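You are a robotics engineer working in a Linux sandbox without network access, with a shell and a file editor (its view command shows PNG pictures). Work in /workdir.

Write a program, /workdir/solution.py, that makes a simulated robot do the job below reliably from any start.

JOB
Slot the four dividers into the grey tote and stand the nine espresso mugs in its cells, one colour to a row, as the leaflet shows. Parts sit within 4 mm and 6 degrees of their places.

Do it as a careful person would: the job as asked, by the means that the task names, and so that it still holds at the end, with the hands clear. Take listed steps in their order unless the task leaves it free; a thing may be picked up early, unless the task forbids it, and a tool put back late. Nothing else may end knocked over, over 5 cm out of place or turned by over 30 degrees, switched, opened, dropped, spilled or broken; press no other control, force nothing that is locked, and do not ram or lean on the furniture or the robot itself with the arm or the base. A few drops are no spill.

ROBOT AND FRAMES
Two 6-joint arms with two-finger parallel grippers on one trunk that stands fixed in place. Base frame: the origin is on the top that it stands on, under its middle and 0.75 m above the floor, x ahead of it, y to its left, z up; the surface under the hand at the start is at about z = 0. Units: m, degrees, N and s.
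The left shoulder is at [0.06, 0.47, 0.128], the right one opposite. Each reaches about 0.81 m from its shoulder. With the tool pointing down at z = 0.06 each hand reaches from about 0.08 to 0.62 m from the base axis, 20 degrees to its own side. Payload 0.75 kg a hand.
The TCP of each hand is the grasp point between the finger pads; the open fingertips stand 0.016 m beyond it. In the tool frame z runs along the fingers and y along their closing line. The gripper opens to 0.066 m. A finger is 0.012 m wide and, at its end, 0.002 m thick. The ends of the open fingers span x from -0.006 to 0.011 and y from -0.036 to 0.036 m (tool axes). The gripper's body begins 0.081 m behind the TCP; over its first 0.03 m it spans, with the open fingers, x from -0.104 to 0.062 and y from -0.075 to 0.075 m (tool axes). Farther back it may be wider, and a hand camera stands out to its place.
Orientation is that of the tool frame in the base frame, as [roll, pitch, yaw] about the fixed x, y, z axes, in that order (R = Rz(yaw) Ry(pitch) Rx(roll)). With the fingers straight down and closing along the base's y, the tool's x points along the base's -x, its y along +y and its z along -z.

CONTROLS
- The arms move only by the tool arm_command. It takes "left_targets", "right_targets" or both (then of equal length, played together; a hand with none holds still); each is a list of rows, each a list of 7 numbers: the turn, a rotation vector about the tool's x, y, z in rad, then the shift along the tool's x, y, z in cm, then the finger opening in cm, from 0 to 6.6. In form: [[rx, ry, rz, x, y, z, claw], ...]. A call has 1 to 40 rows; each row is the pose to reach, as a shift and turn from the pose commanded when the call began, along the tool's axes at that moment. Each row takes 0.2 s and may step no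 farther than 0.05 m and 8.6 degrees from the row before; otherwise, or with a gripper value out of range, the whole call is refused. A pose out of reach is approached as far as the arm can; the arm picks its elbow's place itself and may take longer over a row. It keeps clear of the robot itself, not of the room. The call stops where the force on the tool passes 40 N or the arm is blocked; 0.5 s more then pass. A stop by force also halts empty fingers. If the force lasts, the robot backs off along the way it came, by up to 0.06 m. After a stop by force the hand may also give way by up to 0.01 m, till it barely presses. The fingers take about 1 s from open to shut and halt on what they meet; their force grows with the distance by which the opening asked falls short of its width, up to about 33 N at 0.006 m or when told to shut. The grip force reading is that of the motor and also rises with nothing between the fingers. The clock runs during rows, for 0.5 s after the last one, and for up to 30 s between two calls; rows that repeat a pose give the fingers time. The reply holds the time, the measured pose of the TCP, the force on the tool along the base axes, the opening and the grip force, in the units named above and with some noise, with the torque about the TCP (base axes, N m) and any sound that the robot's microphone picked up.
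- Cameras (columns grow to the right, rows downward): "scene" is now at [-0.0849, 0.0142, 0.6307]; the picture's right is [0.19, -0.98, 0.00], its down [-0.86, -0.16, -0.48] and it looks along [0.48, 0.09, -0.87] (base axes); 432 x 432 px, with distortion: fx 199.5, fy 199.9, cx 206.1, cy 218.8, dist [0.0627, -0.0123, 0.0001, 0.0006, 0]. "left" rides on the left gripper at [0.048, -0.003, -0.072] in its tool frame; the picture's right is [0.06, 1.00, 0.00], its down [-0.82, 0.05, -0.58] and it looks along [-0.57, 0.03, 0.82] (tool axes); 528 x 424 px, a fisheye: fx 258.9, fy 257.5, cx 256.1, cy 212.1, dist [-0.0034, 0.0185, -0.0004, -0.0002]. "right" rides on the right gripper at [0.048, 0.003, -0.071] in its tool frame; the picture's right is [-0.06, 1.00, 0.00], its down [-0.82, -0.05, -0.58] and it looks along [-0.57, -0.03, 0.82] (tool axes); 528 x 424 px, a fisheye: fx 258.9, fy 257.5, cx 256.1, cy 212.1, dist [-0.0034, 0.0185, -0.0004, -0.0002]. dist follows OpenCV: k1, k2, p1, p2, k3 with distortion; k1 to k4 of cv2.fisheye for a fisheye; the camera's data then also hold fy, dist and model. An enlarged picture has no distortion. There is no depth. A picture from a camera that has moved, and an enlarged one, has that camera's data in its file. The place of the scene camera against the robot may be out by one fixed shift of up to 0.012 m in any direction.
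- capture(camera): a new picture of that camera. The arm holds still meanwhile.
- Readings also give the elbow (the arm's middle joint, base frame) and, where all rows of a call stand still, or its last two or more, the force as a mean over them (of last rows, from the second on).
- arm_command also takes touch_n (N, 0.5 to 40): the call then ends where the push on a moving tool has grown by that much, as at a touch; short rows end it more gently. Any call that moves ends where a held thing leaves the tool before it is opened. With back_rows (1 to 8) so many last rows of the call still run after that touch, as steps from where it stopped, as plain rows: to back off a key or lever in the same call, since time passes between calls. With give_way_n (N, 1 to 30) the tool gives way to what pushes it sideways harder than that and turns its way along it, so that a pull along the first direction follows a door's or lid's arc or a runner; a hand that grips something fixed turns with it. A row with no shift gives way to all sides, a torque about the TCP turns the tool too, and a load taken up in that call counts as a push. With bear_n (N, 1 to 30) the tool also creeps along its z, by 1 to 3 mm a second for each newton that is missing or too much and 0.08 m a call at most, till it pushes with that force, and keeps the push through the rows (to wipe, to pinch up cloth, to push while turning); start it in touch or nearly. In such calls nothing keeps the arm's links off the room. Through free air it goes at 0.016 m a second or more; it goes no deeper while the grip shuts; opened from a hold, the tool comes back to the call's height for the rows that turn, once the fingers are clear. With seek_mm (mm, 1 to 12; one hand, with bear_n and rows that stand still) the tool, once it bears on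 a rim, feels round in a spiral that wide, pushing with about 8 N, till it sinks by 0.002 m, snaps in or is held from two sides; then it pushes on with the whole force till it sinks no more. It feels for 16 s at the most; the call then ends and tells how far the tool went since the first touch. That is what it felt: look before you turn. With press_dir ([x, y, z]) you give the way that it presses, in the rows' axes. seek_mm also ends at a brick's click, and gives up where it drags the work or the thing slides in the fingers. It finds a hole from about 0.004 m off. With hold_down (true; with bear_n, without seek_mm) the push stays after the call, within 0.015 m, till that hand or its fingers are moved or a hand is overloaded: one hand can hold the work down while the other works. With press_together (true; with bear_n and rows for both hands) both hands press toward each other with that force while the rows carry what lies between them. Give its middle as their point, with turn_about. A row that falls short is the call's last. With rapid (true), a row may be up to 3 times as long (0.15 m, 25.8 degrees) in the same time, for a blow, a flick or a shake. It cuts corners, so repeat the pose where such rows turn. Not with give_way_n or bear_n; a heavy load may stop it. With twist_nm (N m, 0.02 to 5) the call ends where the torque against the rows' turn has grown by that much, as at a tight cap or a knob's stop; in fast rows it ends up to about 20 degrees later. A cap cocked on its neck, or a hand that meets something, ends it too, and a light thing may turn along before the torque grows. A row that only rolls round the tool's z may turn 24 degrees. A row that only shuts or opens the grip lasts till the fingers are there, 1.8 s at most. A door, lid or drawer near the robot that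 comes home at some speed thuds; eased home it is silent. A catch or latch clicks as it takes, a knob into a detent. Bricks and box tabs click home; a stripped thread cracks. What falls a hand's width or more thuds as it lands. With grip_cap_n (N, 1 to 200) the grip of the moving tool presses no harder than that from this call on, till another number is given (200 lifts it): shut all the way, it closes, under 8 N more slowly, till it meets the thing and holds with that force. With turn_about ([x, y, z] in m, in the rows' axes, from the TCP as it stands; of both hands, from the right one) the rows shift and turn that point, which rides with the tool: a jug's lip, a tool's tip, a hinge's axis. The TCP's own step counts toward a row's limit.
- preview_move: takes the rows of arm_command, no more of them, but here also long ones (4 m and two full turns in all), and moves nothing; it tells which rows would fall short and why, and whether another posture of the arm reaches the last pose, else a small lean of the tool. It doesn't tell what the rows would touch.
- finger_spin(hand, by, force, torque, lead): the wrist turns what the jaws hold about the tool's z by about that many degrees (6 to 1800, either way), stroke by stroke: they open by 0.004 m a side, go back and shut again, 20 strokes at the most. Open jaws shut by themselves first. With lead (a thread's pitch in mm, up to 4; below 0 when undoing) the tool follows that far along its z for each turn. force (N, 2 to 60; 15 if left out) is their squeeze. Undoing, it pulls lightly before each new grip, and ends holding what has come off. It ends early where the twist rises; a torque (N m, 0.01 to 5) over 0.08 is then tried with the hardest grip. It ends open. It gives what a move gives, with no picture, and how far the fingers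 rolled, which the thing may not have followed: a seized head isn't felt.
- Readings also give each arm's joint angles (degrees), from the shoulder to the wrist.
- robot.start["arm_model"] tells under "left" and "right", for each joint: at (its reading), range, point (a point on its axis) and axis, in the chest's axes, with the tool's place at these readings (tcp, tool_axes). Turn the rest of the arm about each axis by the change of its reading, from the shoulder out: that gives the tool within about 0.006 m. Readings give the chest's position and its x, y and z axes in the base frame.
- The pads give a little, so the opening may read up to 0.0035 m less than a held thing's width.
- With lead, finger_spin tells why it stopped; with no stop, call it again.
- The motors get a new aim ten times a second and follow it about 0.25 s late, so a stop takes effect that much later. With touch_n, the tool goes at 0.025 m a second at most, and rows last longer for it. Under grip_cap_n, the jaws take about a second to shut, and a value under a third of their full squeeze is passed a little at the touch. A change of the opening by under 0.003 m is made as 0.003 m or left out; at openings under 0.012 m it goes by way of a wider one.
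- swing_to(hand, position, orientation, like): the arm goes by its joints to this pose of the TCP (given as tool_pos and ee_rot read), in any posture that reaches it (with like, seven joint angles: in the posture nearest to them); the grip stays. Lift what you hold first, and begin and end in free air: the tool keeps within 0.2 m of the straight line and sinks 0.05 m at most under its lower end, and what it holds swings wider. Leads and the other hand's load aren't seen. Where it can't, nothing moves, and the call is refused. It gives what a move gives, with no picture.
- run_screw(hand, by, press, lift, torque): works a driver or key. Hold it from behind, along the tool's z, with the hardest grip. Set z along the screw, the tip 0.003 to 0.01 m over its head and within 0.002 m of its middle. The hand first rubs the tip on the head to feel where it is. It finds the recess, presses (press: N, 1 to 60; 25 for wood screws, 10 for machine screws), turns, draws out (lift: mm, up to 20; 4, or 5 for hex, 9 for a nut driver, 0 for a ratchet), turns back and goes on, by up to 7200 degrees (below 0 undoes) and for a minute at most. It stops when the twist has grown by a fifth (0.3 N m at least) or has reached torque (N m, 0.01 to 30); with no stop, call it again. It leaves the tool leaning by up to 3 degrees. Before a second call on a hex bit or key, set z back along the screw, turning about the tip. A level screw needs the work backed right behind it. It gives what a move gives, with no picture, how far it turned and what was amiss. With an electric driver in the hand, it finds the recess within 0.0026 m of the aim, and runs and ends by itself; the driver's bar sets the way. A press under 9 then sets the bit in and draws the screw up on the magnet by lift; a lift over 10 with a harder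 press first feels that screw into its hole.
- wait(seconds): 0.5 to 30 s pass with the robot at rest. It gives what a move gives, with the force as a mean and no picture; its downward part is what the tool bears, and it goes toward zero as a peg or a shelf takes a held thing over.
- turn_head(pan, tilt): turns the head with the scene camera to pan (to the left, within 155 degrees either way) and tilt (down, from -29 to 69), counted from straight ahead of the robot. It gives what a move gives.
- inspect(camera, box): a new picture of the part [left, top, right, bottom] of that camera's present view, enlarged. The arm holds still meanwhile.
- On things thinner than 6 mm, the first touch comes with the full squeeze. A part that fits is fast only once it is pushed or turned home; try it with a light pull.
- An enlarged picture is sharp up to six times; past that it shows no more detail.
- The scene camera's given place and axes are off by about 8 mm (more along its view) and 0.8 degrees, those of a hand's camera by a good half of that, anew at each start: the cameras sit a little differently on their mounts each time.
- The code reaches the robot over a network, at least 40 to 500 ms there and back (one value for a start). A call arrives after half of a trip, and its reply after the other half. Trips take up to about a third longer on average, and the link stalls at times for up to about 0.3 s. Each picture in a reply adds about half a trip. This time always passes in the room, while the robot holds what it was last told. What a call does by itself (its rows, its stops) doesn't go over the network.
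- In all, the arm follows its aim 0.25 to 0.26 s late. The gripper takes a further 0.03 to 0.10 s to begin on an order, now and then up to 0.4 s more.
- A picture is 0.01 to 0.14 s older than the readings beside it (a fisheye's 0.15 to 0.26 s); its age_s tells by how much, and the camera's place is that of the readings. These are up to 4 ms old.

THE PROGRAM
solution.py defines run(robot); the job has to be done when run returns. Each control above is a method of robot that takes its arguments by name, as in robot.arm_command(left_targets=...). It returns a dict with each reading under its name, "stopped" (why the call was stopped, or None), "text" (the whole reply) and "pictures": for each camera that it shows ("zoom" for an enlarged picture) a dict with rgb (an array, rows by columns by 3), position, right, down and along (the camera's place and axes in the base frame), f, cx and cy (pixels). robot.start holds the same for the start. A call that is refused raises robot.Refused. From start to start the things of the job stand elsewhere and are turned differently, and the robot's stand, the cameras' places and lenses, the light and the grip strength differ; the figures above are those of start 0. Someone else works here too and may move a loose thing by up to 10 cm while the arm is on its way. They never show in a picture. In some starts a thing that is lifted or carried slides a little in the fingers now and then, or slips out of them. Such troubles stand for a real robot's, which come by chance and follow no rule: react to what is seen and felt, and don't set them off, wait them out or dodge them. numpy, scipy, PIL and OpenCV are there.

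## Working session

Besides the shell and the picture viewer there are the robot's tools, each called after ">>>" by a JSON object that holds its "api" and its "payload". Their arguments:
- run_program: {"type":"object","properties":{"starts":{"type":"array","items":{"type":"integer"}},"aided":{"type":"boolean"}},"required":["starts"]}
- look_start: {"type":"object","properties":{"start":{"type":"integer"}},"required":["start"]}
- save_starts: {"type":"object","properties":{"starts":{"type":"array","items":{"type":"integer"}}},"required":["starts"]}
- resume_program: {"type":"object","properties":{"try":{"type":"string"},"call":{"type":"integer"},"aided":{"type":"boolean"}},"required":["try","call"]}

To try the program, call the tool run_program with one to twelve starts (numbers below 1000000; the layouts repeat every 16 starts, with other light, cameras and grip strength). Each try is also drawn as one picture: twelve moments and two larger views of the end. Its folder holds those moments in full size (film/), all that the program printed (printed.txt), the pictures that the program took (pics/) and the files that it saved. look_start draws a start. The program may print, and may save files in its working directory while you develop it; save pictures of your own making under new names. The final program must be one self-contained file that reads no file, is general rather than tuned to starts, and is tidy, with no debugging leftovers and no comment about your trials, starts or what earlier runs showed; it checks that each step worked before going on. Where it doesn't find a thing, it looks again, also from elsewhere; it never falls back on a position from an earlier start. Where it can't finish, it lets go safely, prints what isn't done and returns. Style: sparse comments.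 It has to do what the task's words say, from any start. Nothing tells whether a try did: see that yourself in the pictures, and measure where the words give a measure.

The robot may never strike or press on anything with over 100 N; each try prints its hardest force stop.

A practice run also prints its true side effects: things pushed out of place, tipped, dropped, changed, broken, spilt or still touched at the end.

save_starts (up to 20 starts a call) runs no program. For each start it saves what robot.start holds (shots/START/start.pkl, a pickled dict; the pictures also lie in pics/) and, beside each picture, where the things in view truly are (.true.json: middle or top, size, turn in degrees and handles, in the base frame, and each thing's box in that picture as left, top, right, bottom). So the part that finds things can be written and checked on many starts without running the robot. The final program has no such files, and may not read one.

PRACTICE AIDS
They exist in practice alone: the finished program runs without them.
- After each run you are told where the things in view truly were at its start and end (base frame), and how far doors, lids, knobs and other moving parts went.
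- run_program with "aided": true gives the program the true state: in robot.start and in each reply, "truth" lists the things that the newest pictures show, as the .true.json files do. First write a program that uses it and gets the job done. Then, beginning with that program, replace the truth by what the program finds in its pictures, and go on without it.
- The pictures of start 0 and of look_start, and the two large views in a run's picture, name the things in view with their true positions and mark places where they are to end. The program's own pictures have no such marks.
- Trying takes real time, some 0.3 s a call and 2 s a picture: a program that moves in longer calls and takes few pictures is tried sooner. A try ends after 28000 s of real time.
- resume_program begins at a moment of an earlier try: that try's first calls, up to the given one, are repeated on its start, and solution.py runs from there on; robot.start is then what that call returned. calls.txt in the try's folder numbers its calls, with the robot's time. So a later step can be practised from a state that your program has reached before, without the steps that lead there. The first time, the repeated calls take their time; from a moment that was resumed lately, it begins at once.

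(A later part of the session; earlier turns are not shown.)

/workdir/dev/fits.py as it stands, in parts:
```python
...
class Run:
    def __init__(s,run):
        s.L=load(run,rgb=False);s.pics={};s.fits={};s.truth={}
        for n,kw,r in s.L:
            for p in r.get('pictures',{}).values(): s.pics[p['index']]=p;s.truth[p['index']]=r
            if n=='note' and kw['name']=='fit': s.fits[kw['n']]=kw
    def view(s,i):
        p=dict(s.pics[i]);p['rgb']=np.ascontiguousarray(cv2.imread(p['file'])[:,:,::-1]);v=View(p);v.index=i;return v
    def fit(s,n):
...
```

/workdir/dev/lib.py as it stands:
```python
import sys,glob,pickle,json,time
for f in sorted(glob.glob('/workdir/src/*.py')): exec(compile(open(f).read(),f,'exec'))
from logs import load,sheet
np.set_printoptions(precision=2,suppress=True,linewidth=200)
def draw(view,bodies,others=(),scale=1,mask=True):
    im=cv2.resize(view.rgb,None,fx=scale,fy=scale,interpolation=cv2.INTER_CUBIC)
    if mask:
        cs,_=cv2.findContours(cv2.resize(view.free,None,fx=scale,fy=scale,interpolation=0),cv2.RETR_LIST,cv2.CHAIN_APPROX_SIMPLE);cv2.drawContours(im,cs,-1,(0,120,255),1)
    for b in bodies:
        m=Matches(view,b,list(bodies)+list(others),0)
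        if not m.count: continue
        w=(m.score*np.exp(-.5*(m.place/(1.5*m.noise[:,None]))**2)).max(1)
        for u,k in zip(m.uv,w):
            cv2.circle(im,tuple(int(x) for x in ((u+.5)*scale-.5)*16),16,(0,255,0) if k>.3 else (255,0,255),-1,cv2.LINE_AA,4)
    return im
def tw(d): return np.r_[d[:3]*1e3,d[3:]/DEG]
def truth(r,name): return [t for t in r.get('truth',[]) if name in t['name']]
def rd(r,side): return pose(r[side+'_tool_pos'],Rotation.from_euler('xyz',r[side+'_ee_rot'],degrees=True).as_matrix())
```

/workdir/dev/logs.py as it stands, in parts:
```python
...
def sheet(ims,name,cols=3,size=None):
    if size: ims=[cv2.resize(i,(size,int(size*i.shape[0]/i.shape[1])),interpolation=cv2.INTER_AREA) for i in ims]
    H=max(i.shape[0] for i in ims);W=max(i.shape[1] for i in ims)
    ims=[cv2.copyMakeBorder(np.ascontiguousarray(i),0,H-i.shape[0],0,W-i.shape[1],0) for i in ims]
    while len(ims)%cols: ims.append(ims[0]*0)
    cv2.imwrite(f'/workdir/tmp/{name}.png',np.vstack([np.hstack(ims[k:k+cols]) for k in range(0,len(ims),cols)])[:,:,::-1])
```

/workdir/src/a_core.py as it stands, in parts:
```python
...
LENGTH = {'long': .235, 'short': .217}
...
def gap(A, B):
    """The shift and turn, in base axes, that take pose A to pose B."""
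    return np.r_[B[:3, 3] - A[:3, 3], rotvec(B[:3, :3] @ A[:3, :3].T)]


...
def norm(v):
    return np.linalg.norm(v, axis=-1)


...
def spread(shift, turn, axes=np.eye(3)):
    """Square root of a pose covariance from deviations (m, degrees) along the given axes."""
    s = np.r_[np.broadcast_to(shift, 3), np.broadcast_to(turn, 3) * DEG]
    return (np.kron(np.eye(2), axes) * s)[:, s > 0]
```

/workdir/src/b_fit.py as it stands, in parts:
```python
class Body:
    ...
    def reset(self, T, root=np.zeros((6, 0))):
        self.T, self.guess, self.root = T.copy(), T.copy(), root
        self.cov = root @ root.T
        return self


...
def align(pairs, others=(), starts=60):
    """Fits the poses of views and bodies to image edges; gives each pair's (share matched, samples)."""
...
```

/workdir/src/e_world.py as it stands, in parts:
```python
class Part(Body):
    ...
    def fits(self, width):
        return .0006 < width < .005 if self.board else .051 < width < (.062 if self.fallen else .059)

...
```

```bash
cd /workdir/runs && for s in 44 46 39; do echo == $s; grep -E "PLAN|VERIFY|FALLEN|TROUBLE|search|study|check_all" 017_start$s/out.txt | cut -c1-130 | sed 's/  */ /g' ; done
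```

```text
== 44
[47 t=64] PLAN long 0 [ 378.2 -244. ] -1 right turn 0 lean 12 shift -18 final 1.1s
 VERIFY long True [0. 0. 0. 0. 0. 0.]
[98 t=137] PLAN long 1 [ 378.4 -315.1] -0 right turn 0 lean 0 shift -3 final 0.0s
 VERIFY long True [ 0. -0. 0. 0. 0. 0.]
[140 t=195] PLAN short 0 [ 379.2 -208.7] -1 right turn 0 lean 0 shift -3 final 0.0s
 VERIFY short True [ 0. -0. 0. 0. 0. 0.]
[189 t=262] PLAN short 1 [ 378.8 -279.8] -0 right turn 0 lean 12 shift -4 final 0.2s
 VERIFY short True [-0. 0. 0. 0. 0. 0.]
[244 t=338] PLAN blue 0 [185.3 168.6] -136 left turn 0 lean 0 shift -3 stage [150. 0.] 2.9s
[272 t=389] PLAN blue 0 [150. 0.] 180 right turn 8 lean 22 shift -5 final 2.2s
 VERIFY blue False [ 2.3 0.8 0. 0. 0. -0.6]
[311 t=448] PLAN blue 0 [460.5 23.3] 29 right turn 8 lean 31 shift -6 final 0.7s
 VERIFY blue False [ 2.9 1.7 0. 0. 0. -1.7]
[348 t=490] PLAN blue 0 [461.3 24.1] 28 right turn 8 lean 31 shift -6 final 0.8s
 VERIFY blue False [ 2.4 2. 0. 0. 0. -1.7]
[388 t=537] PLAN blue 0 [460.8 24.5] 28 right turn 8 lean 31 shift -6 final 0.7s
 VERIFY blue False [ 2.4 0.9 0. 0. 0. -1.8]
[429 t=584] PLAN blue 0 [460.7 23.4] 28 right turn 8 lean 31 shift -6 final 0.7s
 VERIFY blue False [ 2.7 2.4 0. 0. 0. -2.2]
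[470 t=631] PLAN blue 0 [461.3 24.9] 27 right turn 16 lean 31 shift -6 final 0.7s
 VERIFY blue False [ 2.8 0.7 0. 0. 0. -1.8]
[511 t=678] PLAN blue 0 [461. 23.2] 28 right turn 8 lean 31 shift -6 final 0.6s
 VERIFY blue False [ 2.7 1.7 0. 0. 0. -3.1]
[552 t=726] PLAN blue 0 [461.1 24.2] 26 right turn 8 lean 31 shift -6 final 0.6s
 VERIFY blue False [ 2. 0.7 0. 0. 0. -7. ]
[589 t=768] PLAN blue 0 [460.2 23.3] 22 right turn 16 lean 31 shift -6 final 0.7s
 VERIFY blue False [ 2.6 2.1 0. 0. 0. -1. ]
[629 t=815] PLAN blue 0 [461. 24.6] 28 right turn 8 lean 31 shift -6 final 0.8s
 VERIFY blue False [ 2.4 1.6 0. 0. 0. -6.3]
[670 t=862] PLAN blue 0 [460.8 24.1] 23 right turn 16 lean 31 shift -6 final 0.8s
 VERIFY blue False [ 3.3 1.2 0. 0. 0. -1.5]
[707 t=904] PLAN blue 0 [461.6 23.6] 28 right turn 8 lean 31 shift -6 final 0.9s
 VERIFY blue False [ 3.1 1.2 0. 0. 0. -6.9]
[748 t=952] PLAN blue 0 [461.4 23.6] 22 right turn 16 lean 31 shift -6 final 0.9s
 VERIFY blue False [ 3.4 2.4 0. 0. 0. -1. ]
[781 t=990] PLAN blue 0 [461.9 24.8] 28 right turn 8 lean 31 shift -6 final 0.9s
 VERIFY blue False [ 3.5 1.7 0. 0. 0. -1.6]
[818 t=1033] PLAN blue 0 [461.9 24. ] 28 right turn 8 lean 31 shift -6 final 0.7s
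 VERIFY blue False [ 2.5 1.4 0. 0. 0. -1.9]
[859 t=1080] PLAN blue 0 [460.9 23.9] 28 right turn 8 lean 31 shift -6 final 0.9s
 VERIFY blue False [ 2.7 0.3 0. 0. 0. -3.7]
[904 t=1132] PLAN blue 0 [460.9 22.8] 26 right turn 16 lean 22 shift -5 final 0.8s
 VERIFY blue True [ 1.1 -1.1 0. 0. 0. 0.3]
[937 t=1171] PLAN blue 1 [281.3 199.5] -48 left turn 8 lean 0 shift -3 final 0.6s
 VERIFY blue True [ 1.1 0.1 0. 0. 0. -0.1]
[1027 t=1299] PLAN blue 2 [547.4 434.3] -32 left turn 8 lean 0 shift -3 final 0.8s
 VERIFY blue True [ 0.9 -1.1 0. 0. 0. 0.1]
[1083 t=1386] PLAN yellow 0 [421.8 460.1] 160 left turn 0 lean 0 shift -3 stage [150. 0.] 2.4s
[1111 t=1433] PLAN yellow 0 [150. 0.] 180 right turn 8 lean 12 shift -4 final 1.8s
 VERIFY yellow True [ 1.6 0.5 0. 0. 0. -0.6]
[1154 t=1497] PLAN yellow 1 [378.9 166.1] -40 left turn 8 lean 0 shift -3 stage [150. 0.] 1.5s
[1186 t=1561] PLAN yellow 1 [150. 0.] 180 right turn 8 lean 0 shift -3 final 0.6s
 VERIFY yellow True [-0.4 -0.1 0. 0. 0. -0.3]
[1229 t=1624] PLAN yellow 2 [607.7 288. ] -88 left turn 8 lean 12 shift -4 final 0.9s
[1242 t=1646] PLAN yellow 2 [608.1 288.6] -115 left turn -35 lean -12 shift -1 stage [150. 0.] 1.1s
[1269 t=1687] PLAN yellow 2 [150. 0.] 180 right turn 8 lean 0 shift -3 final 1.2s
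 VERIFY yellow True [ 0.5 1.2 0. 0. 0. -0.6]
[1308 t=1745] PLAN red 0 [445.6 309.2] -12 left turn 0 lean 0 shift -3 stage [150. 0.] 2.4s
[1340 t=1809] PLAN red 0 [150. 0.] 180 right turn 8 lean 0 shift -3 final 2.2s
 VERIFY red True [ 0.2 -0.1 0. 0. 0. -0.3]
[1383 t=1873] PLAN red 1 [467.8 165.8] -56 left turn 0 lean 0 shift -3 stage [150. 0.] 1.3s
[1396 t=1897] PLAN red 1 [282.3 356.2] -8 left turn 0 lean 0 shift -3 stage [150. 0.] 1.4s
[1426 t=1951] PLAN red 1 [150. 0.] 180 right turn 16 lean 0 shift -3 final 1.7s
 VERIFY red True [ 0.2 -0.4 0. 0. 0. 0.3]
[1473 t=2020] PLAN red 2 [468.1 166.6] -42 left turn 16 lean 0 shift -3 stage [150. 0.] 1.2s
[1511 t=2092] PLAN red 2 [150. 0.] 180 right turn 8 lean 0 shift -3 final 1.3s
 VERIFY red True [ 0.4 1.2 0. 0. 0. -0.2]
[1547 t=2155] check_all
 VERIFY blue True [ 0.3 -1.3 0. 0. 0. 0.3]
 VERIFY blue True [ 0.4 -0.3 0. 0. 0. -0.1]
 VERIFY blue True [ 0.7 -1.8 0. 0. 0. 0.6]
 VERIFY yellow True [ 0.9 0.3 0. 0. 0. -0.6]
 VERIFY yellow True [-1.2 -0.3 0. 0. 0. 0.7]
 VERIFY yellow True [0.3 1.1 0. 0. 0. 0.3]
 VERIFY red True [-0.8 -0.1 0. 0. 0. -0.3]
 VERIFY red True [-0.4 -0.2 0. 0. 0. -0.2]
 VERIFY red True [ 0.2 1.6 0. 0. 0. -0. ]
== 46
[48 t=54] PLAN long 0 [ 393.6 -242.7] -1 right turn 180 lean 12 shift 18 final 0.5s
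 VERIFY long True [-0. 0. 0. 0. 0. 0.]
[112 t=122] PLAN long 1 [ 394.8 -313.9] -1 right turn 180 lean 0 shift 17 final 0.1s
 VERIFY long True [0. 0. 0. 0. 0. 0.]
[161 t=180] PLAN short 0 [ 396.1 -206.8] -0 right turn 0 lean 24 shift -6 final 1.2s
 VERIFY short True [ 0. 0. 0. 0. 0. -0.]
[226 t=257] PLAN short 1 [ 396.2 -277.9] -1 right turn 0 lean 0 shift -3 final 0.0s
 VERIFY short True [-0. 0. 0. 0. 0. -0.]
[286 t=317] PLAN blue 0 [212.5 59.1] -176 right turn 8 lean 0 shift -3 final 1.5s
 VERIFY blue True [ 0.7 -0.2 0. 0. 0. -0.5]
[336 t=377] PLAN blue 1 [485.9 291.1] -76 left turn 8 lean 31 shift -6 final 1.6s
 VERIFY blue True [-1.1 -1.9 0. 0. 0. -0.5]
[388 t=449] PLAN blue 2 [132.3 318.3] -52 left turn 16 lean 0 shift -3 stage [190. 0.] 1.1s
[398 t=457] PLAN blue 2 [132.6 318.7] -52 left turn 8 lean -12 shift -1 stage [190. 0.] 1.2s
[407 t=461] PLAN blue 2 [132.7 318.8] -52 left turn 24 lean -12 shift -1 stage [190. 0.] 1.4s
[416 t=465] PLAN blue 2 [132.8 318.6] -52 left turn -8 lean -12 shift -1 stage [190. 0.] 1.3s
[425 t=470] PLAN blue 2 [132.9 318.9] -52 left turn 16 lean 0 shift -3 stage [190. 0.] 1.5s
[434 t=475] PLAN blue 2 [132.6 318.7] -52 left turn 8 lean -12 shift -1 stage [190. 0.] 1.6s
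[443 t=479] PLAN blue 2 [132.7 318.9] -52 left turn 24 lean -12 shift -1 stage [190. 0.] 1.8s
[452 t=484] PLAN blue 2 [132.8 318.6] -52 left turn -64 lean -12 shift -1 stage [190. 0.] 1.7s
[463 t=498] PLAN blue 2 [132.8 318.9] -52 left turn -8 lean -12 shift -1 stage [190. 0.] 1.8s
[475 t=514] PLAN blue 2 [132.8 318.9] -52 left turn 35 lean -22 shift -0 stage [190. 0.] 1.8s
[484 t=519] PLAN blue 2 [132.7 318.4] -52 left turn -50 lean -12 shift -1 stage [190. 0.] 1.8s
[496 t=535] PLAN blue 2 [132.9 318.5] -52 left turn 16 lean 0 shift -3 stage [190. 0.] 1.8s
[508 t=550] PLAN blue 2 [132.6 318.7] -52 left turn 8 lean -12 shift -1 stage [190. 0.] 2.0s
[517 t=555] PLAN blue 2 [132.7 318.9] -52 left turn 24 lean -12 shift -1 stage [190. 0.] 2.0s
[526 t=559] PLAN blue 2 [132.8 318.6] -52 left turn -8 lean -12 shift -1 stage [190. 0.] 2.1s
[535 t=565] PLAN blue 2 [132.8 318.9] -52 left turn -64 lean -12 shift -1 stage [190. 0.] 2.1s
[547 t=581] PLAN blue 2 [132.7 319. ] -52 left turn 35 lean -22 shift -0 stage [190. 0.] 2.1s
[558 t=595] PLAN blue 2 [132.7 318.4] -52 left turn 50 lean -12 shift -1 stage [190. 0.] 2.0s
[567 t=600] PLAN blue 2 [132.6 318.3] -52 left turn -50 lean -12 shift -1 stage [190. 0.] 2.0s
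[578 t=614] PLAN blue 2 [133. 318.5] -52 left turn 16 lean 0 shift -3 stage [190. 0.] 2.0s
[590 t=630] PLAN blue 2 [132.6 318.7] -52 left turn 64 lean 0 shift -1 stage [190. 0.] 2.1s
[599 t=636] PLAN blue 2 [132.5 318.3] -52 left turn 35 lean 0 shift -2 stage [190. 0.] 2.0s
[608 t=641] PLAN yellow 0 [391.7 174.4] -44 left turn 8 lean 31 shift -6 final 1.6s
 VERIFY yellow True [ 2. -1.2 0. 0. 0. 0. ]
[662 t=697] PLAN yellow 1 [308.4 405.4] 8 left turn 8 lean 12 shift -4 final 0.9s
[672 t=705] PLAN yellow 1 [308.4 405.4] 8 left turn 8 lean 12 shift -4 final 1.4s
[681 t=709] PLAN yellow 1 [308.4 405.4] 8 left turn 24 lean 12 shift -4 final 1.3s
[690 t=713] PLAN yellow 1 [308.4 405.5] 8 left turn 8 lean 31 shift -6 final 1.4s
[699 t=717] PLAN yellow 1 [308.4 405.4] 8 left turn 0 lean 0 shift -3 stage [190. 0.] 1.6s
[708 t=723] PLAN yellow 1 [308.4 405.4] 8 left turn 8 lean 12 shift -4 final 1.7s
[717 t=728] PLAN yellow 1 [308.4 405.4] 8 left turn 35 lean 22 shift -4 final 1.8s
[726 t=733] PLAN yellow 1 [668.2 256.7] 172 left turn -35 lean -31 shift 1 stage [190. 0.] 0.9s
[736 t=741] PLAN yellow 1 [308.4 405.4] 8 left turn 24 lean 12 shift -4 final 1.4s
[746 t=750] PLAN yellow 1 [308.5 405.5] 8 left turn 16 lean 0 shift -3 stage [190. 0.] 1.7s
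[755 t=755] PLAN yellow 1 [308.4 405.4] 8 left turn 8 lean 31 shift -6 final 1.9s
[764 t=760] PLAN yellow 1 [308.3 405.4] 8 left turn 24 lean 31 shift -6 final 1.6s
[773 t=765] PLAN yellow 1 [663.6 255.3] 68 left turn 35 lean -31 shift 1 stage [190. 0.] 0.6s
[783 t=771] PLAN yellow 1 [308.4 405.4] 8 left turn -8 lean 12 shift -4 stage [190. 0.] 1.8s
[793 t=780] PLAN yellow 1 [308.4 405.4] 8 left turn -35 lean 0 shift -2 stage [190. 0.] 1.8s
[806 t=799] PLAN yellow 1 [308.4 405.4] 8 left turn 35 lean 0 shift -2 stage [190. 0.] 1.8s
[818 t=816] PLAN yellow 1 [308.4 405.4] 8 left turn -8 lean -12 shift -1 stage [190. 0.] 1.5s
[851 t=860] PLAN yellow 1 [190. 0.] 180 left turn 8 lean 12 shift -4 final 1.4s
 VERIFY yellow True [ 0. -0.9 0. 0. 0. -0.4]
[891 t=905] PLAN yellow 2 [665.6 253.9] -120 left turn 64 lean 22 shift -2 stage [190. 0.] 0.5s
[904 t=926] PLAN yellow 2 [662.6 255.5] 69 left turn 50 lean -31 shift 1 stage [190. 0.] 0.7s
TROUBLE [904] left arm: no free way
[928 t=937] PLAN yellow 2 [662.6 255.5] 69 left turn 35 lean -31 shift 1 stage [190. 0.] 0.8s
[938 t=947] PLAN yellow 2 [665. 256.3] -115 left turn 35 lean 31 shift -5 stage [190. 0.] 0.7s
TROUBLE [938] left arm: no free way
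[962 t=956] PLAN yellow 2 [665. 256.3] -115 left turn 64 lean 22 shift -2 stage [190. 0.] 0.7s
[972 t=967] PLAN red 0 [485.1 183. ] -32 left turn 16 lean 22 shift -5 final 3.2s
 VERIFY red True [-0.8 1.1 0. 0. 0. 0.4]
[1021 t=1032] PLAN red 1 [281.3 199.6] 8 left turn 16 lean 12 shift -4 final 1.8s
 VERIFY red True [ 1.5 -0.7 0. 0. 0. 0.7]
[1063 t=1075] PLAN red 2 [368. 306.2] -172 left turn 8 lean 0 shift -3 final 1.0s
 VERIFY red True [ 0.9 -1.1 0. 0. 0. -0.3]
[1096 t=1128] check_all
 VERIFY blue True [ 0.9 -1. 0. 0. 0. -0.5]
 VERIFY blue True [-1.1 -2.2 0. 0. 0. -2.3]
 VERIFY yellow True [ 2. -1.6 0. 0. 0. 0. ]
 VERIFY yellow True [-0. -1.5 0. 0. 0. -1.6]
 VERIFY red True [-1.2 0.6 0. 0. 0. -0.7]
 VERIFY red True [ 1.3 -0.9 0. 0. 0. -0.6]
 VERIFY red True [ 1.1 -1.4 0. 0. 0. -0.1]
[1116 t=1156] PLAN blue 2 [132.8 318.6] -52 left turn -35 lean -12 shift -1 stage [190. 0.] 1.7s
[1127 t=1170] PLAN blue 2 [133.1 322.4] -52 left turn -0 lean -31 shift 1 stage [190. 0.] 2.8s
[1157 t=1221] PLAN blue 2 [190. 0.] 180 left turn 16 lean 12 shift -4 final 1.9s
 VERIFY blue True [ 1.5 -0.2 0. 0. 0. 0. ]
[1197 t=1267] PLAN yellow 2 [662.7 255.5] 69 left turn 50 lean -31 shift 1 stage [190. 0.] 0.7s
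[1226 t=1309] PLAN yellow 2 [190. 0.] 180 left turn 8 lean 12 shift -4 final 1.5s
 VERIFY yellow True [ 1.3 -0.1 0. 0. 0. -0. ]
[1263 t=1359] check_all
 VERIFY blue True [ 1. -1.1 0. 0. 0. -0.5]
 VERIFY blue True [-0.9 -2.3 0. 0. 0. -2.2]
 VERIFY blue True [ 1.4 -0.8 0. 0. 0. -2. ]
 VERIFY yellow True [ 1.9 -1.6 0. 0. 0. 0. ]
 VERIFY yellow True [-0. -1.4 0. 0. 0. -2. ]
 VERIFY yellow True [ 1. -0.8 0. 0. 0. -1.7]
 VERIFY red True [-1.2 0.7 0. 0. 0. -1.3]
 VERIFY red True [ 1.2 -0.8 0. 0. 0. -0.4]
 VERIFY red True [ 1. -1.3 0. 0. 0. -0.4]
== 39
[46 t=57] PLAN long 0 [ 379.6 -242.2] -0 right turn 180 lean 12 shift 4 final 0.4s
 VERIFY long True [0. 0. 0. 0. 0. 0.]
[101 t=128] PLAN long 1 [ 380.1 -313.5] -1 right turn 180 lean 0 shift 3 final 0.0s
 VERIFY long True [0. 0. 0. 0. 0. 0.]
[142 t=183] PLAN short 0 [ 379.3 -208.7] 0 right turn 0 lean 24 shift -6 final 1.2s
 VERIFY short True [0. 0. 0. 0. 0. 0.]
[184 t=244] PLAN short 1 [ 379.9 -278.2] 0 right turn 0 lean 0 shift -3 final 0.0s
 VERIFY short True [-0. 0. 0. 0. 0. 0.]
[238 t=299] PLAN blue 0 [367.8 178.8] -60 left turn 0 lean 0 shift -3 stage [190. -40.] 1.7s
[269 t=355] PLAN blue 0 [190. -40.] 180 right turn 8 lean 0 shift -3 final 0.6s
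 VERIFY blue True [-0.9 -1.2 0. 0. 0. -0.2]
[307 t=407] PLAN blue 1 [211.8 347.3] 176 left turn 16 lean 31 shift -6 final 1.3s
 VERIFY blue False [-1.1 2.2 0. 0. 0. -0.3]
[350 t=468] PLAN blue 1 [469.2 -44.2] -59 left turn 0 lean 31 shift -6 final 1.0s
 VERIFY blue False [-0.3 2.4 0. 0. 0. 0.5]
[395 t=528] PLAN blue 1 [469.2 -45.1] -59 left turn 0 lean 31 shift -6 final 1.0s
 VERIFY blue True [0.2 1.1 0. 0. 0. 1.4]
[444 t=583] PLAN blue 2 [648.2 312.1] 112 left turn 16 lean -22 shift -0 stage [190. -40.] 0.5s
[472 t=627] PLAN blue 2 [190. -40.] 180 left turn 0 lean 12 shift -4 final 1.3s
 VERIFY blue True [-1.1 -0.6 0. 0. 0. -0.6]
[511 t=673] PLAN yellow 0 [142. 63.6] 96 right turn 8 lean 0 shift -3 final 0.5s
 VERIFY yellow True [-0.3 -0.4 0. 0. 0. -0.2]
[558 t=741] PLAN yellow 1 [426.8 283.3] 92 left turn 16 lean 22 shift -5 final 1.3s
 VERIFY yellow True [-0.3 1.1 0. 0. 0. 0.5]
[600 t=798] PLAN yellow 2 [280.9 427.8] 48 left turn 0 lean 12 shift -4 final 0.8s
 VERIFY yellow True [-1.1 1.2 0. 0. 0. -0.4]
[646 t=858] PLAN red 0 [468.6 176.5] -16 left turn 16 lean 22 shift -5 final 2.1s
TROUBLE [662] left arm: stopped in row 4 (left hand): the held thing left the tool; the commanded pose is now the measured one
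 FALLEN red [310] [490.8 240. ] heading 93 roll 55
[692 t=911] PLAN red 0 [263.3 238.4] -16 left turn 16 lean 22 shift -5 final 2.5s
 VERIFY red True [-0.1 -0.1 0. 0. 0. 0.2]
[740 t=990] PLAN red 1 [405.2 459.8] 44 left turn 16 lean 12 shift -4 final 0.9s
 VERIFY red True [ 0.2 -0.9 0. 0. 0. 0.2]
[788 t=1049] study red
 FALLEN red [361, 362] [487.4 237.6] heading 88 roll 47
[794 t=1065] PLAN red None [488.4 267.6] -2 left turn -132 lean -45 shift -5 stage [190. 0.] fallen 4.1s
TROUBLE [804] left arm: stopped in row 5 (left hand): the held thing left the tool; the commanded pose is now the measured one
 FALLEN red [379] [488.8 241. ] heading 93 roll 55
[834 t=1101] study red
 FALLEN red [387, 388] [486.9 239.8] heading 89 roll 52
[840 t=1121] PLAN red None [487.5 269.8] -1 left turn 52 lean 45 shift -7 stage [190. 0.] fallen 4.2s
[867 t=1164] PLAN red 2 [190. 0.] -150 left turn 16 lean 12 shift -4 final 2.2s
 VERIFY red True [ 0.1 -0.3 0. 0. 0. 0.4]
[896 t=1213] check_all
 VERIFY blue True [-0.8 -2.7 0. 0. 0. -0.2]
 VERIFY blue True [0.6 0.5 0. 0. 0. 1.3]
 VERIFY blue True [-0.8 -1.1 0. 0. 0. -1.3]
 VERIFY yellow True [-0.8 -1. 0. 0. 0. -0.6]
 VERIFY yellow True [-0.1 0.4 0. 0. 0. 0. ]
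 VERIFY yellow True [-0.9 0.8 0. 0. 0. -1.1]
 VERIFY red True [-0.3 -0.2 0. 0. 0. 0.2]
 VERIFY red True [ 0.4 -0.8 0. 0. 0. -0.2]
 VERIFY red True [ 0.5 -0.3 0. 0. 0. 0. ]
```

```bash
cd /workdir/runs && sed -n '/^\[388 t/,/^\[416 t/p;/^\[662 t/,/^\[681 t/p;/^\[726 t/,/^\[736 t/p' 017_start46/out.txt | cut -c1-170; cd ../dev; cat > t43.py <<'E'
from fits import *
r=Run(sys.argv[1]);n=0;out={}
for name,kw,rep in r.L:
    if name not in('note','start'): n+=1
    if name=='capture' and kw['camera']!='scene': out[n]=list(rep['pictures'].values())[0]['index']
want=[min((k for k in out if k>=int(a))) for a in sys.argv[2:]]
ims=[]
for k in want:
    i=out[k];im=r.view(i).rgb.copy();fs=[(n,f) for n,f in r.fits.items() if f['objs'][0]['index']==i]
    print(k,i,[(n,f['who'],f['objs'][1]['name'],(f['objs'][1]['T'][:2,3]*1e3).round().tolist(),round(float(f['res'][0][0]),2)) for n,f in fs])
    cv2.putText(im,f'c{k} v{i}',(5,20),0,.6,(255,255,0),2);ims.append(im)
sheet(ims,'a',3)
E
python3 t43.py 017_start46 389 399 453 663 700 727
```

```text
[388 t=449] PLAN blue 2 [132.3 318.3] -52 left turn 16 lean 0 shift -3 stage [190.   0.] 1.1s
[388 t=449] fetch left blue 
    #241 tote_at_rest v183:T77/146 | Tote(0.5 0.1)
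[398 t=457] PLAN blue 2 [132.6 318.7] -52 left turn 8 lean -12 shift -1 stage [190.   0.] 1.2s
[398 t=457] fetch left blue 
    #261 tote_at_rest v191:T77/146 | Tote(0.5 0.1)
[407 t=461] PLAN blue 2 [132.7 318.8] -52 left turn 24 lean -12 shift -1 stage [190.   0.] 1.4s
[407 t=461] fetch left blue 
    #280 tote_at_rest v199:T77/146 | Tote(0.5 0.1)
[416 t=465] PLAN blue 2 [132.8 318.6] -52 left turn -8 lean -12 shift -1 stage [190.   0.] 1.3s
[662 t=697] PLAN yellow 1 [308.4 405.4] 8 left turn 8 lean 12 shift -4 final 0.9s
[662 t=697] fetch left yellow 
    #708 tote_at_rest v386:T76/146 | Tote(0.5 0.1)
[672 t=705] PLAN yellow 1 [308.4 405.4] 8 left turn 8 lean 12 shift -4 final 1.4s
[672 t=705] fetch left yellow 
    #730 tote_at_rest v394:T77/146 | Tote(0.5 0.1)
[681 t=709] PLAN yellow 1 [308.4 405.4] 8 left turn 24 lean 12 shift -4 final 1.3s
[726 t=733] PLAN yellow 1 [668.2 256.7] 172 left turn -35 lean -31 shift 1 stage [190.   0.] 0.9s
[726 t=733] fetch left yellow 
    #859 examine v441:y85/104 | v441(0.6 0.2) yellow(0.1 0.0)
    #860 tote_at_rest v442:T77/146 | Tote(0.5 0.1)
[736 t=741] PLAN yellow 1 [308.4 405.4] 8 left turn 24 lean 12 shift -4 final 1.4s
391 182 [(240, 'find_mugs', 'blue', [139.0, 323.0], 0.3)]
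400 190 [(260, 'find_mugs', 'blue', [137.0, 324.0], 0.3)]
456 238 [(376, 'find_mugs', 'blue', [132.0, 322.0], 0.32)]
665 385 [(706, 'find_mugs', 'yellow', [311.0, 407.0], 0.29), (707, 'find_mugs', 'red', [365.0, 306.0], 0.45)]
701 417 [(795, 'find_mugs', 'red', [365.0, 306.0], 0.45), (796, 'find_mugs', 'yellow', [310.0, 406.0], 0.32)]
729 441 [(858, 'find_mugs', 'yellow', [664.0, 255.0], 0.83), (859, 'examine', 'yellow', [664.0, 255.0], 0.85)]
```

View /workdir/tmp/a.png

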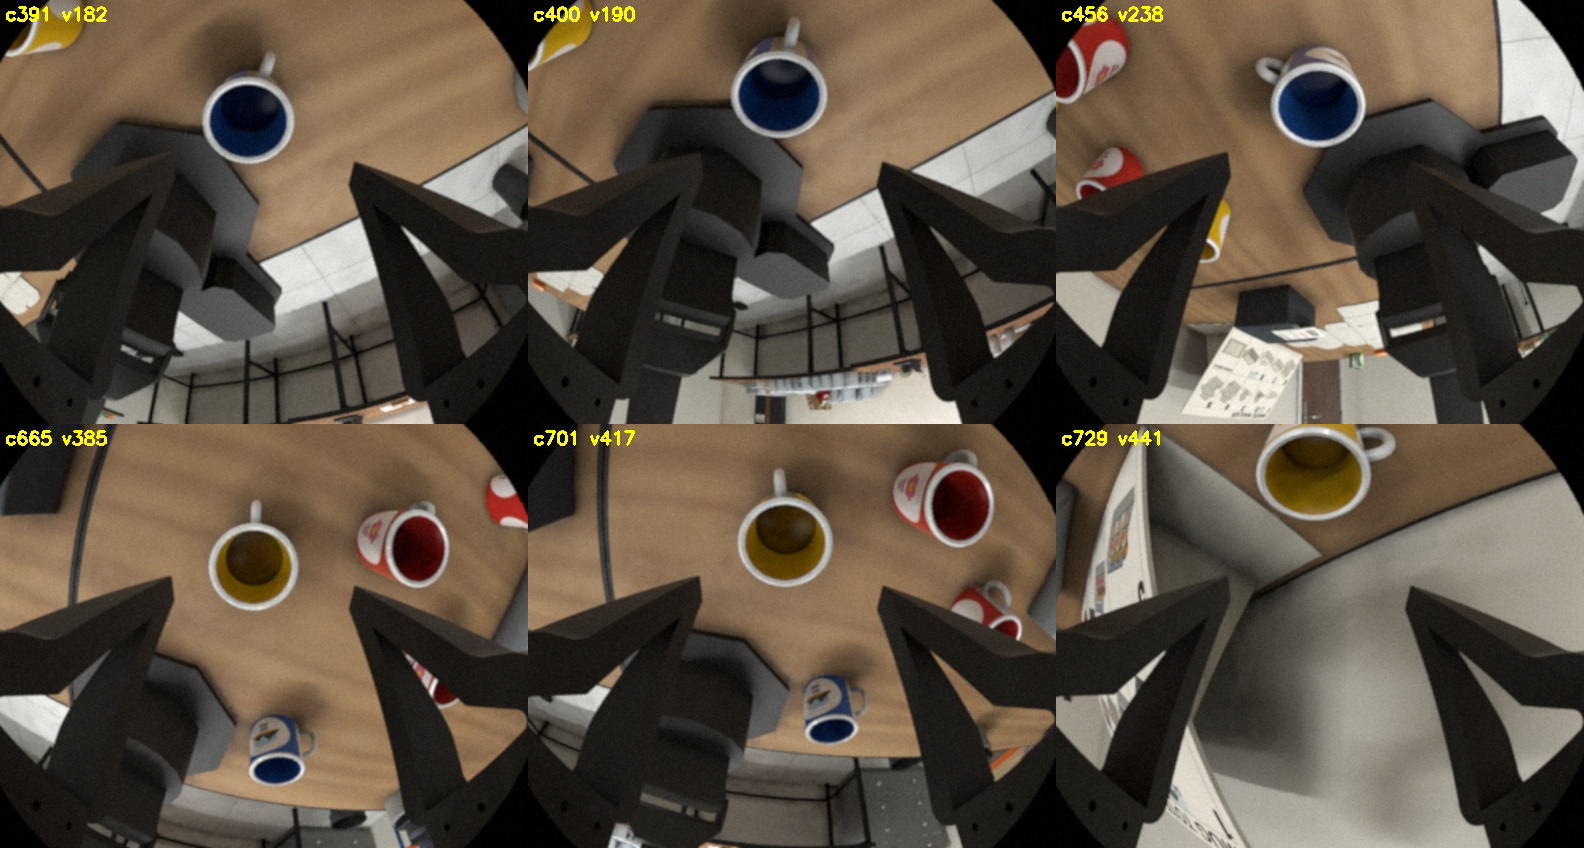

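```bash
cd /workdir/dev && cat ../src/b_fit.py | sed -n 60,203p; cat > t44.py <<'E'
from fits import *
import glob
res=[]
for run in sys.argv[1:]:
    r=Run(run);o=[]
    for n,f in r.fits.items():
        if f['who']=='find_mugs' and 'fisheye' in str(r.pics[f['objs'][0]['index']].get('model')) and f['res'][0][0]<.55:
            if len(o)>12: break
            (pair,),_=r.fit(n);v,m=pair;m.reset(m.guess,spread([.003,.003,.004],0))
            s=align([pair],starts=10)[pair][0];o.append('%.2f>%.2f(%+.0f)'%(f['res'][0][0],s,(m.T-m.guess)[2,3]*1e3))
    print(run,*o)
E
python3 t44.py $(cd ../runs; ls -d 017_*)
```

```text
        if len(C):
            hull = cv2.convexHull(np.clip(self.lens(C), -5000, 5000).astype(np.int32))
            cv2.fillConvexPoly(self.free, hull, 0)
            cv2.polylines(self.free, [hull], True, 0, 2 * margin)


# Cues: how log red, green and blue change on leaving a shape across its outline.
BLUISH = np.array([1., 0, -1])
BROWNISH = -BLUISH
BRIGHT = -np.ones(3) / 3
WHITISH = np.array([0, -.3, -.7])
DARK = -BRIGHT
ANY = np.zeros(3)


def edge(P, along, out, cue, radius=0., weight=1.):
    """Edge samples as rows: point, direction, outward side, cue, rounding radius, weight."""
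    rows = np.empty((len(P), 14))
    rows[:, :3], rows[:, 3:6], rows[:, 6:9], rows[:, 9:12] = P, along, out, cue
    rows[:, 12], rows[:, 13] = radius, weight
    return rows


def line(a, b, out, cue, radius=0., weight=1., step=.006):
    a, b = np.asarray(a, float), np.asarray(b, float)
    n = max(2, int(norm(b - a) / step))
    return edge(a + (b - a) * (np.arange(n)[:, None] + .5) / n, unit(b - a), out, cue, radius, weight)


def behind_box(eye, P, low, high):
    d = eye - P
    d[np.abs(d) < 1e-9] = 1e-9
    a, b = (np.asarray(low) - P) / d, (np.asarray(high) - P) / d
    enter, leave = np.minimum(a, b).max(1), np.maximum(a, b).min(1)
    return (enter < leave) & (leave > .003 / norm(d)) & (enter < 1)


def hidden(eye, P, bodies):
    """Which of these points lie behind one of the bodies."""
    backs = [(body.shape, inv(body.T)) for body in bodies]
    return np.any([np.zeros(len(P), bool)] + [shape.hides(apply(T, eye), apply(T, P)) for shape, T in backs], 0)


def room_at(P, bodies):
    """The distance from each of these points to the nearest of the bodies."""
    return np.min([body.shape.distance(apply(inv(body.T), P)) for body in bodies], 0)


class Matches:
    """Image edges found across the outline of one body in one view."""

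    def __init__(self, view, body, others, reach):
        self.view, self.body = view, body
        eye = view.T[:3, 3]
        E = body.shape.edges(apply(inv(body.T), eye))
        P, R = apply(body.T, E[:, :3]), body.T[:3, :3]
        along, ray = E[:, 3:6] @ R.T, unit(P - eye)
        side = unit(np.cross(along, ray))
        side *= np.sign((side * (E[:, 6:9] @ R.T)).sum(1))[:, None]
        P = P + side * E[:, 12:13]
        uv = view.project(P)
        keep = view.sample(view.free, uv) > 0
        keep &= ((P - eye) @ view.T[:3, 2] > .01) & (norm(np.cross(along, ray)) > .2)
        keep &= ~hidden(eye, P, [other for other in others if other is not body])
        P, E, uv, along, side = (a[keep] for a in (P, E, uv, along, side))
        self.count, self.P, self.uv, self.weight = len(P), P, uv, E[:, 13]
        if not self.count:
            return
        D = np.stack([(view.project(P + 1e-5 * a) - uv) / 1e-5 for a in np.eye(3)], -1)
        tangent = unit(np.einsum('nij,nj->ni', D, along))
        normal = tangent[:, ::-1] * [1, -1]
        normal *= np.sign(np.einsum('ni,nij,nj->n', normal, D, side))[:, None]
        g = np.einsum('ni,nij->nj', normal, D)
        self.normal = normal
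        self.jac = {body: np.c_[g, np.cross(P - body.T[:3, 3], g)] @ body.root,
                    view: -np.c_[g, np.cross(P - eye, g)] @ view.root}
        self.noise = np.hypot(.45, .00025 * norm(g))
        sway = np.sqrt(sum((j ** 2).sum(1) for j in self.jac.values()))
        span = int(np.clip(reach * sway.max() + 4 * self.noise.max(), 5, 70))
        steps = np.arange(-span - 2, span + 3)
        grid = uv[:, None] + steps[:, None] * normal[:, None]
        profile = sum(view.sample(view.log, grid + k * tangent[:, None]) for k in (-1.5, 0, 1.5)) / 3
        slope = profile[:, 2:] - profile[:, :-2]
        cue = E[:, 9:12]
        slope = np.where(cue.any(1)[:, None], np.einsum('nsc,nc->ns', slope, cue), norm(slope) / 1.7)
        a, b, c = slope[:, :-2], slope[:, 1:-1], slope[:, 2:]
        peak = (b > a) & (b >= c) & (b > .02) & (view.sample(view.free, grid[:, 2:-2]) > 0)
        score = np.where(peak, b * b / (b * b + .08 ** 2), 0)
        place = steps[2:-2] + (a - c) / np.minimum(2 * (a - 2 * b + c), -1e-9) * peak
        best = np.argsort(-score, 1)[:, :6]
        self.score, self.place = np.take_along_axis(score, best, 1), np.take_along_axis(place, best, 1)


def align(pairs, others=(), starts=60):
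    """Fits the poses of views and bodies to image edges; gives each pair's (share matched, samples)."""
    movers = list(dict.fromkeys(b for pair in pairs for b in pair))
    cuts = np.cumsum([0] + [b.root.shape[1] for b in movers])
    part = {b: slice(i, j) for b, i, j in zip(movers, cuts, cuts[1:])}
    solids = list(dict.fromkeys([body for _, body in pairs] + list(others)))
    n, rng = cuts[-1], np.random.default_rng(0)
    z = np.zeros(n)
    result = {pair: (0., 0) for pair in pairs}
    for b in movers:
        b.T = b.guess.copy()
    for reach, tries in ((3., starts), (.5, starts // 3), (0, 1), (0, 1)):
        found = [m for m in (Matches(*pair, solids, reach) for pair in pairs) if m.count]
        if not found:
            break
        J = np.zeros((sum(m.count for m in found), n))
        ends = np.cumsum([0] + [m.count for m in found])
        for m, i, j in zip(found, ends, ends[1:]):
            for b, block in m.jac.items():
                J[i:j, part[b]] = block
        place, score, noise, weight = (np.concatenate([getattr(m, k) for m in found])
                                       for k in ('place', 'score', 'noise', 'weight'))
        dz = rng.normal(size=(tries * 12, n)) * reach / 3
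        dz[0] = 0

        def fitness(dz, blur):
            r = place - (dz @ J.T)[..., None]
            w = score * np.exp(-.5 * (r / blur[:, None]) ** 2)
            return w.max(2) @ weight - ((z + dz) ** 2).sum(1), r, w

        wide = reach * norm(J) / 10
        dz = dz[np.argsort(-fitness(dz, 2 * noise + wide)[0])[:tries]] if tries > 1 else dz[:1]
        for k in (1, 1, .7, .5, .35, .2, .1, 0, 0):
            blur = 1.5 * noise + k * (wide + noise)
            _, r, w = fitness(dz, blur)
            w *= (weight / blur ** 2)[:, None] / (w.sum(2, keepdims=True) + .15)
            H = (J.T * w.sum(2)[:, None]) @ J + np.eye(n)
            dz = dz + np.linalg.solve(H, ((w * r).sum(2) @ J - z - dz)[..., None])[..., 0]
        value, _, w = fitness(dz, 1.5 * noise)
        k = np.argmax(value)
        z = z + dz[k]
        cov = np.linalg.inv(H[k])
        for b in movers:
            b.T = nudged(b.guess, b.root @ z[part[b]])
            b.cov = b.root @ cov[part[b], part[b]] @ b.root.T
        result = {pair: (0., 0) for pair in pairs}
        for m, i, j in zip(found, ends, ends[1:]):
            result[m.view, m.body] = (np.average(w[k, i:j].max(1), weights=m.weight), m.count)
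    return result


017_start32 0.49>0.90(-5) 0.45>0.89(-4) 0.13>0.13(-3) 0.36>0.93(-5)
017_start33
017_start34
017_start35 0.23>0.22(+1)
017_start36 0.31>0.56(-7) 0.47>0.69(-5) 0.32>0.79(-6) 0.45>0.75(-4) 0.39>0.55(-7) 0.43>0.54(-5) 0.51>0.81(-4) 0.17>0.14(+4) 0.43>0.71(-4)
017_start37 0.22>0.21(+0)
017_start38 0.15>0.15(+2) 0.22>0.22(+2)
017_start39 0.19>0.19(-3) 0.20>0.20(+9)
017_start44 0.16>0.16(-2) 0.23>0.23(+1) 0.54>0.56(-2) 0.23>0.22(+3)
017_start45 0.52>0.62(-4) 0.50>0.87(-4) 0.40>0.93(-5) 0.30>0.72(-7) 0.51>0.88(-4) 0.49>0.93(-5)
017_start46 0.44>0.59(-6) 0.44>0.61(-6) 0.39>0.77(-5) 0.13>0.13(+1) 0.30>0.69(-10) 0.30>0.71(-10) 0.29>0.71(-10) 0.29>0.70(-10) 0.22>0.22(+0) 0.31>0.68(-11) 0.30>0.71(-10) 0.30>0.72(-10) 0.32>0.72(-10)
017_start47 0.48>0.52(-5) 0.46>0.56(-4) 0.51>0.64(-4) 0.46>0.56(-4) 0.49>0.79(-4)
```

```bash
cd /workdir/dev && cat > t45.py <<'E'
from fits import *
res=[]
for run in sys.argv[1:]:
    r=Run(run);o=[];last=None
    for n,f in r.fits.items():
        if f['who']=='examine' and f['objs'][1]['name'] not in LENGTH and last=='find_mugs':
            v=f['objs'][0];d=gap(v['guess'],v['T']);s=(np.linalg.lstsq(v['root'],d,rcond=None)[0]**2).sum()
            res.append((s,d[2]*1e3,norm(v['root'][2])*1e3,f['res'][0][0]))
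            if s>9 or f['res'][0][0]<.55: o.append('#%d(%.0f,%.0f)s%.0f z%+.1f/%.1f sh%.2f'%(n,*f['objs'][1]['T'][:2,3]*1e3,*res[-1]))
        last=f['who']
    print(run,*o)
res=np.array(res);print(len(res),np.percentile(res[:,1],[0,5,25,50,75,95,100]).round(1),np.percentile(res[:,2],[5,50,95]).round(1),np.percentile(res[:,0],[50,90,99]).round(1))
E
python3 t45.py $(cd ../runs; ls -d 017_*); cd ../runs; grep -B7 -A3 TROUBLE 017_start32/out.txt 017_start35/out.txt | cut -c20-190
```

```text
017_start32 #283(91,353)s10 z+5.0/1.6 sh0.83
017_start33
017_start34
017_start35
017_start36 #231(355,315)s9 z+4.0/1.3 sh0.74
017_start37
017_start38
017_start39
017_start44
017_start45 #186(382,260)s9 z+4.4/1.4 sh0.91 #318(104,271)s10 z+4.5/1.4 sh0.90
017_start46 #1055(309,406)s15 z+4.4/1.3 sh0.72
017_start47 #320(13,307)s9 z+4.5/1.5 sh0.73
188 [-1.2 -0.4  0.3  0.8  1.6  3.5  5. ] [0.9 1.2 1.6] [ 0.8  3.9 10.3]
-[249 t=364] set_down left 
-    #136 see_held_mug v109:b87/80 | blue(1.8 0.3)
-[266 t=383] PLAN blue 0 [150.   0.] 180 right turn 8 lean 0 shift -3 final 2.1s
-[268 t=395] fetch right blue 
-    #147 examine v117:b94/102 | v117(1.0 0.0) blue(0.3 0.0)
-  approach [ 0.6  0.7  0.7 -0.2  0.1 -0.2]
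-    #148 examine v118:b2/103 | v118(0.5 0.0) blue(2.1 3.0)
:TROUBLE [274] the blue part is not where it was
-the blue part is not where it was
-[274 t=406] clear_hands
-[277 t=415] survey False

-    #161 verify v134:b68/99,T72/83,s59/146,s62/117,l43/122,l50/131 | v134(0.4 0.1) blue(1.5 0.0)
-  VERIFY blue True [ 0.4 -1.4  0.   0.   0.   0. ]
-[319 t=395] PLAN blue 1 [400.8 483.7] 176 left turn 8 lean 22 shift -5 final 1.6s
-[321 t=405] fetch left blue 
-    #182 examine v143:b95/96 | v143(2.0 0.2) blue(0.5 2.8)
-  approach [ 0.1  0.1 -0.1 -0.   0.  -0.2]
-    #183 examine v144:b1/98 | v144(0.4 0.1) blue(1.0 1.6)
:TROUBLE [326] the blue part is not where it was
-the blue part is not where it was
-[326 t=412] clear_hands
-[328 t=417] survey False
```

```bash
cd /workdir/dev && cat > t46.py <<'E'
from fits import *
rows=[]
for run in sys.argv[1:]:
    r=Run(run);last=None;seq=[]
    for n,f in r.fits.items():
        if f['who']=='examine' and f['objs'][1]['name'] not in LENGTH and f['objs'][1]['T'][2,3]<.062 and f['objs'][1]['T'][2,2]>.9 and f['res'][0][0]>.4:
            if last=='find_mugs': seq.append([])
            pairs,others=r.fit(n);v,m=pairs[0];moved=(v.T-v.guess)[2,3]
            v.reset(v.T);m.reset(m.T,spread([.003,.003,.01],[0,0,3]));align(pairs,others,10)
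            if seq: seq[-1].append((m.T[0,3],m.T[1,3],moved*1e3,(m.guess-m.T)[2,3]*1e3,r.pics[v.index]['file'].split('_')[-1][0]))
        last=f['who']
    big=[s for s in seq if abs(s[0][2]+s[0][3])>5]
    print(run,' | '.join('(%.0f,%.0f)%s '%(s[0][0]*1e3,s[0][1]*1e3,s[0][4])+' '.join('%+.1f[%+.1f]'%x[2:4] for x in s) for s in big))
    rows+=[(s[0][2]+s[0][3],s[-1][3],np.hypot(s[0][0]-.06,abs(s[0][1]-(.47 if s[0][4]=='l' else -.47)))) for s in seq if len(s)>1]
rows=np.array(rows)
for a,b in ((0,.25),(.25,.35),(.35,.45),(.45,.55),(.55,.8)):
    k=(rows[:,2]>a)&(rows[:,2]<=b);print(a,b,k.sum(),rows[k,:2].mean(0).round(1),rows[k,:2].std(0).round(1))
E
python3 t46.py $(cd ../runs; ls -d 017_*)
```

```text
017_start32 (91,353)l +5.0[+0.5] +1.0[+0.1]
017_start33 
017_start34 
017_start35 
017_start36 
017_start37 
017_start38 
017_start39 
017_start44 
017_start45 (104,271)l +4.5[+0.5] +1.0[+0.1]
017_start46 (483,291)l +4.8[+0.4] -0.0[-0.0] -0.2[-0.0]
017_start47 
0 0.25 16 [2.7 0. ] [1.5 0. ]
0.25 0.35 22 [1.9 0. ] [1.2 0. ]
0.35 0.45 37 [1.4 0. ] [1.2 0. ]
0.45 0.55 54 [1.2 0. ] [1. 0.]
0.55 0.8 13 [0.6 0. ] [0.9 0. ]
```

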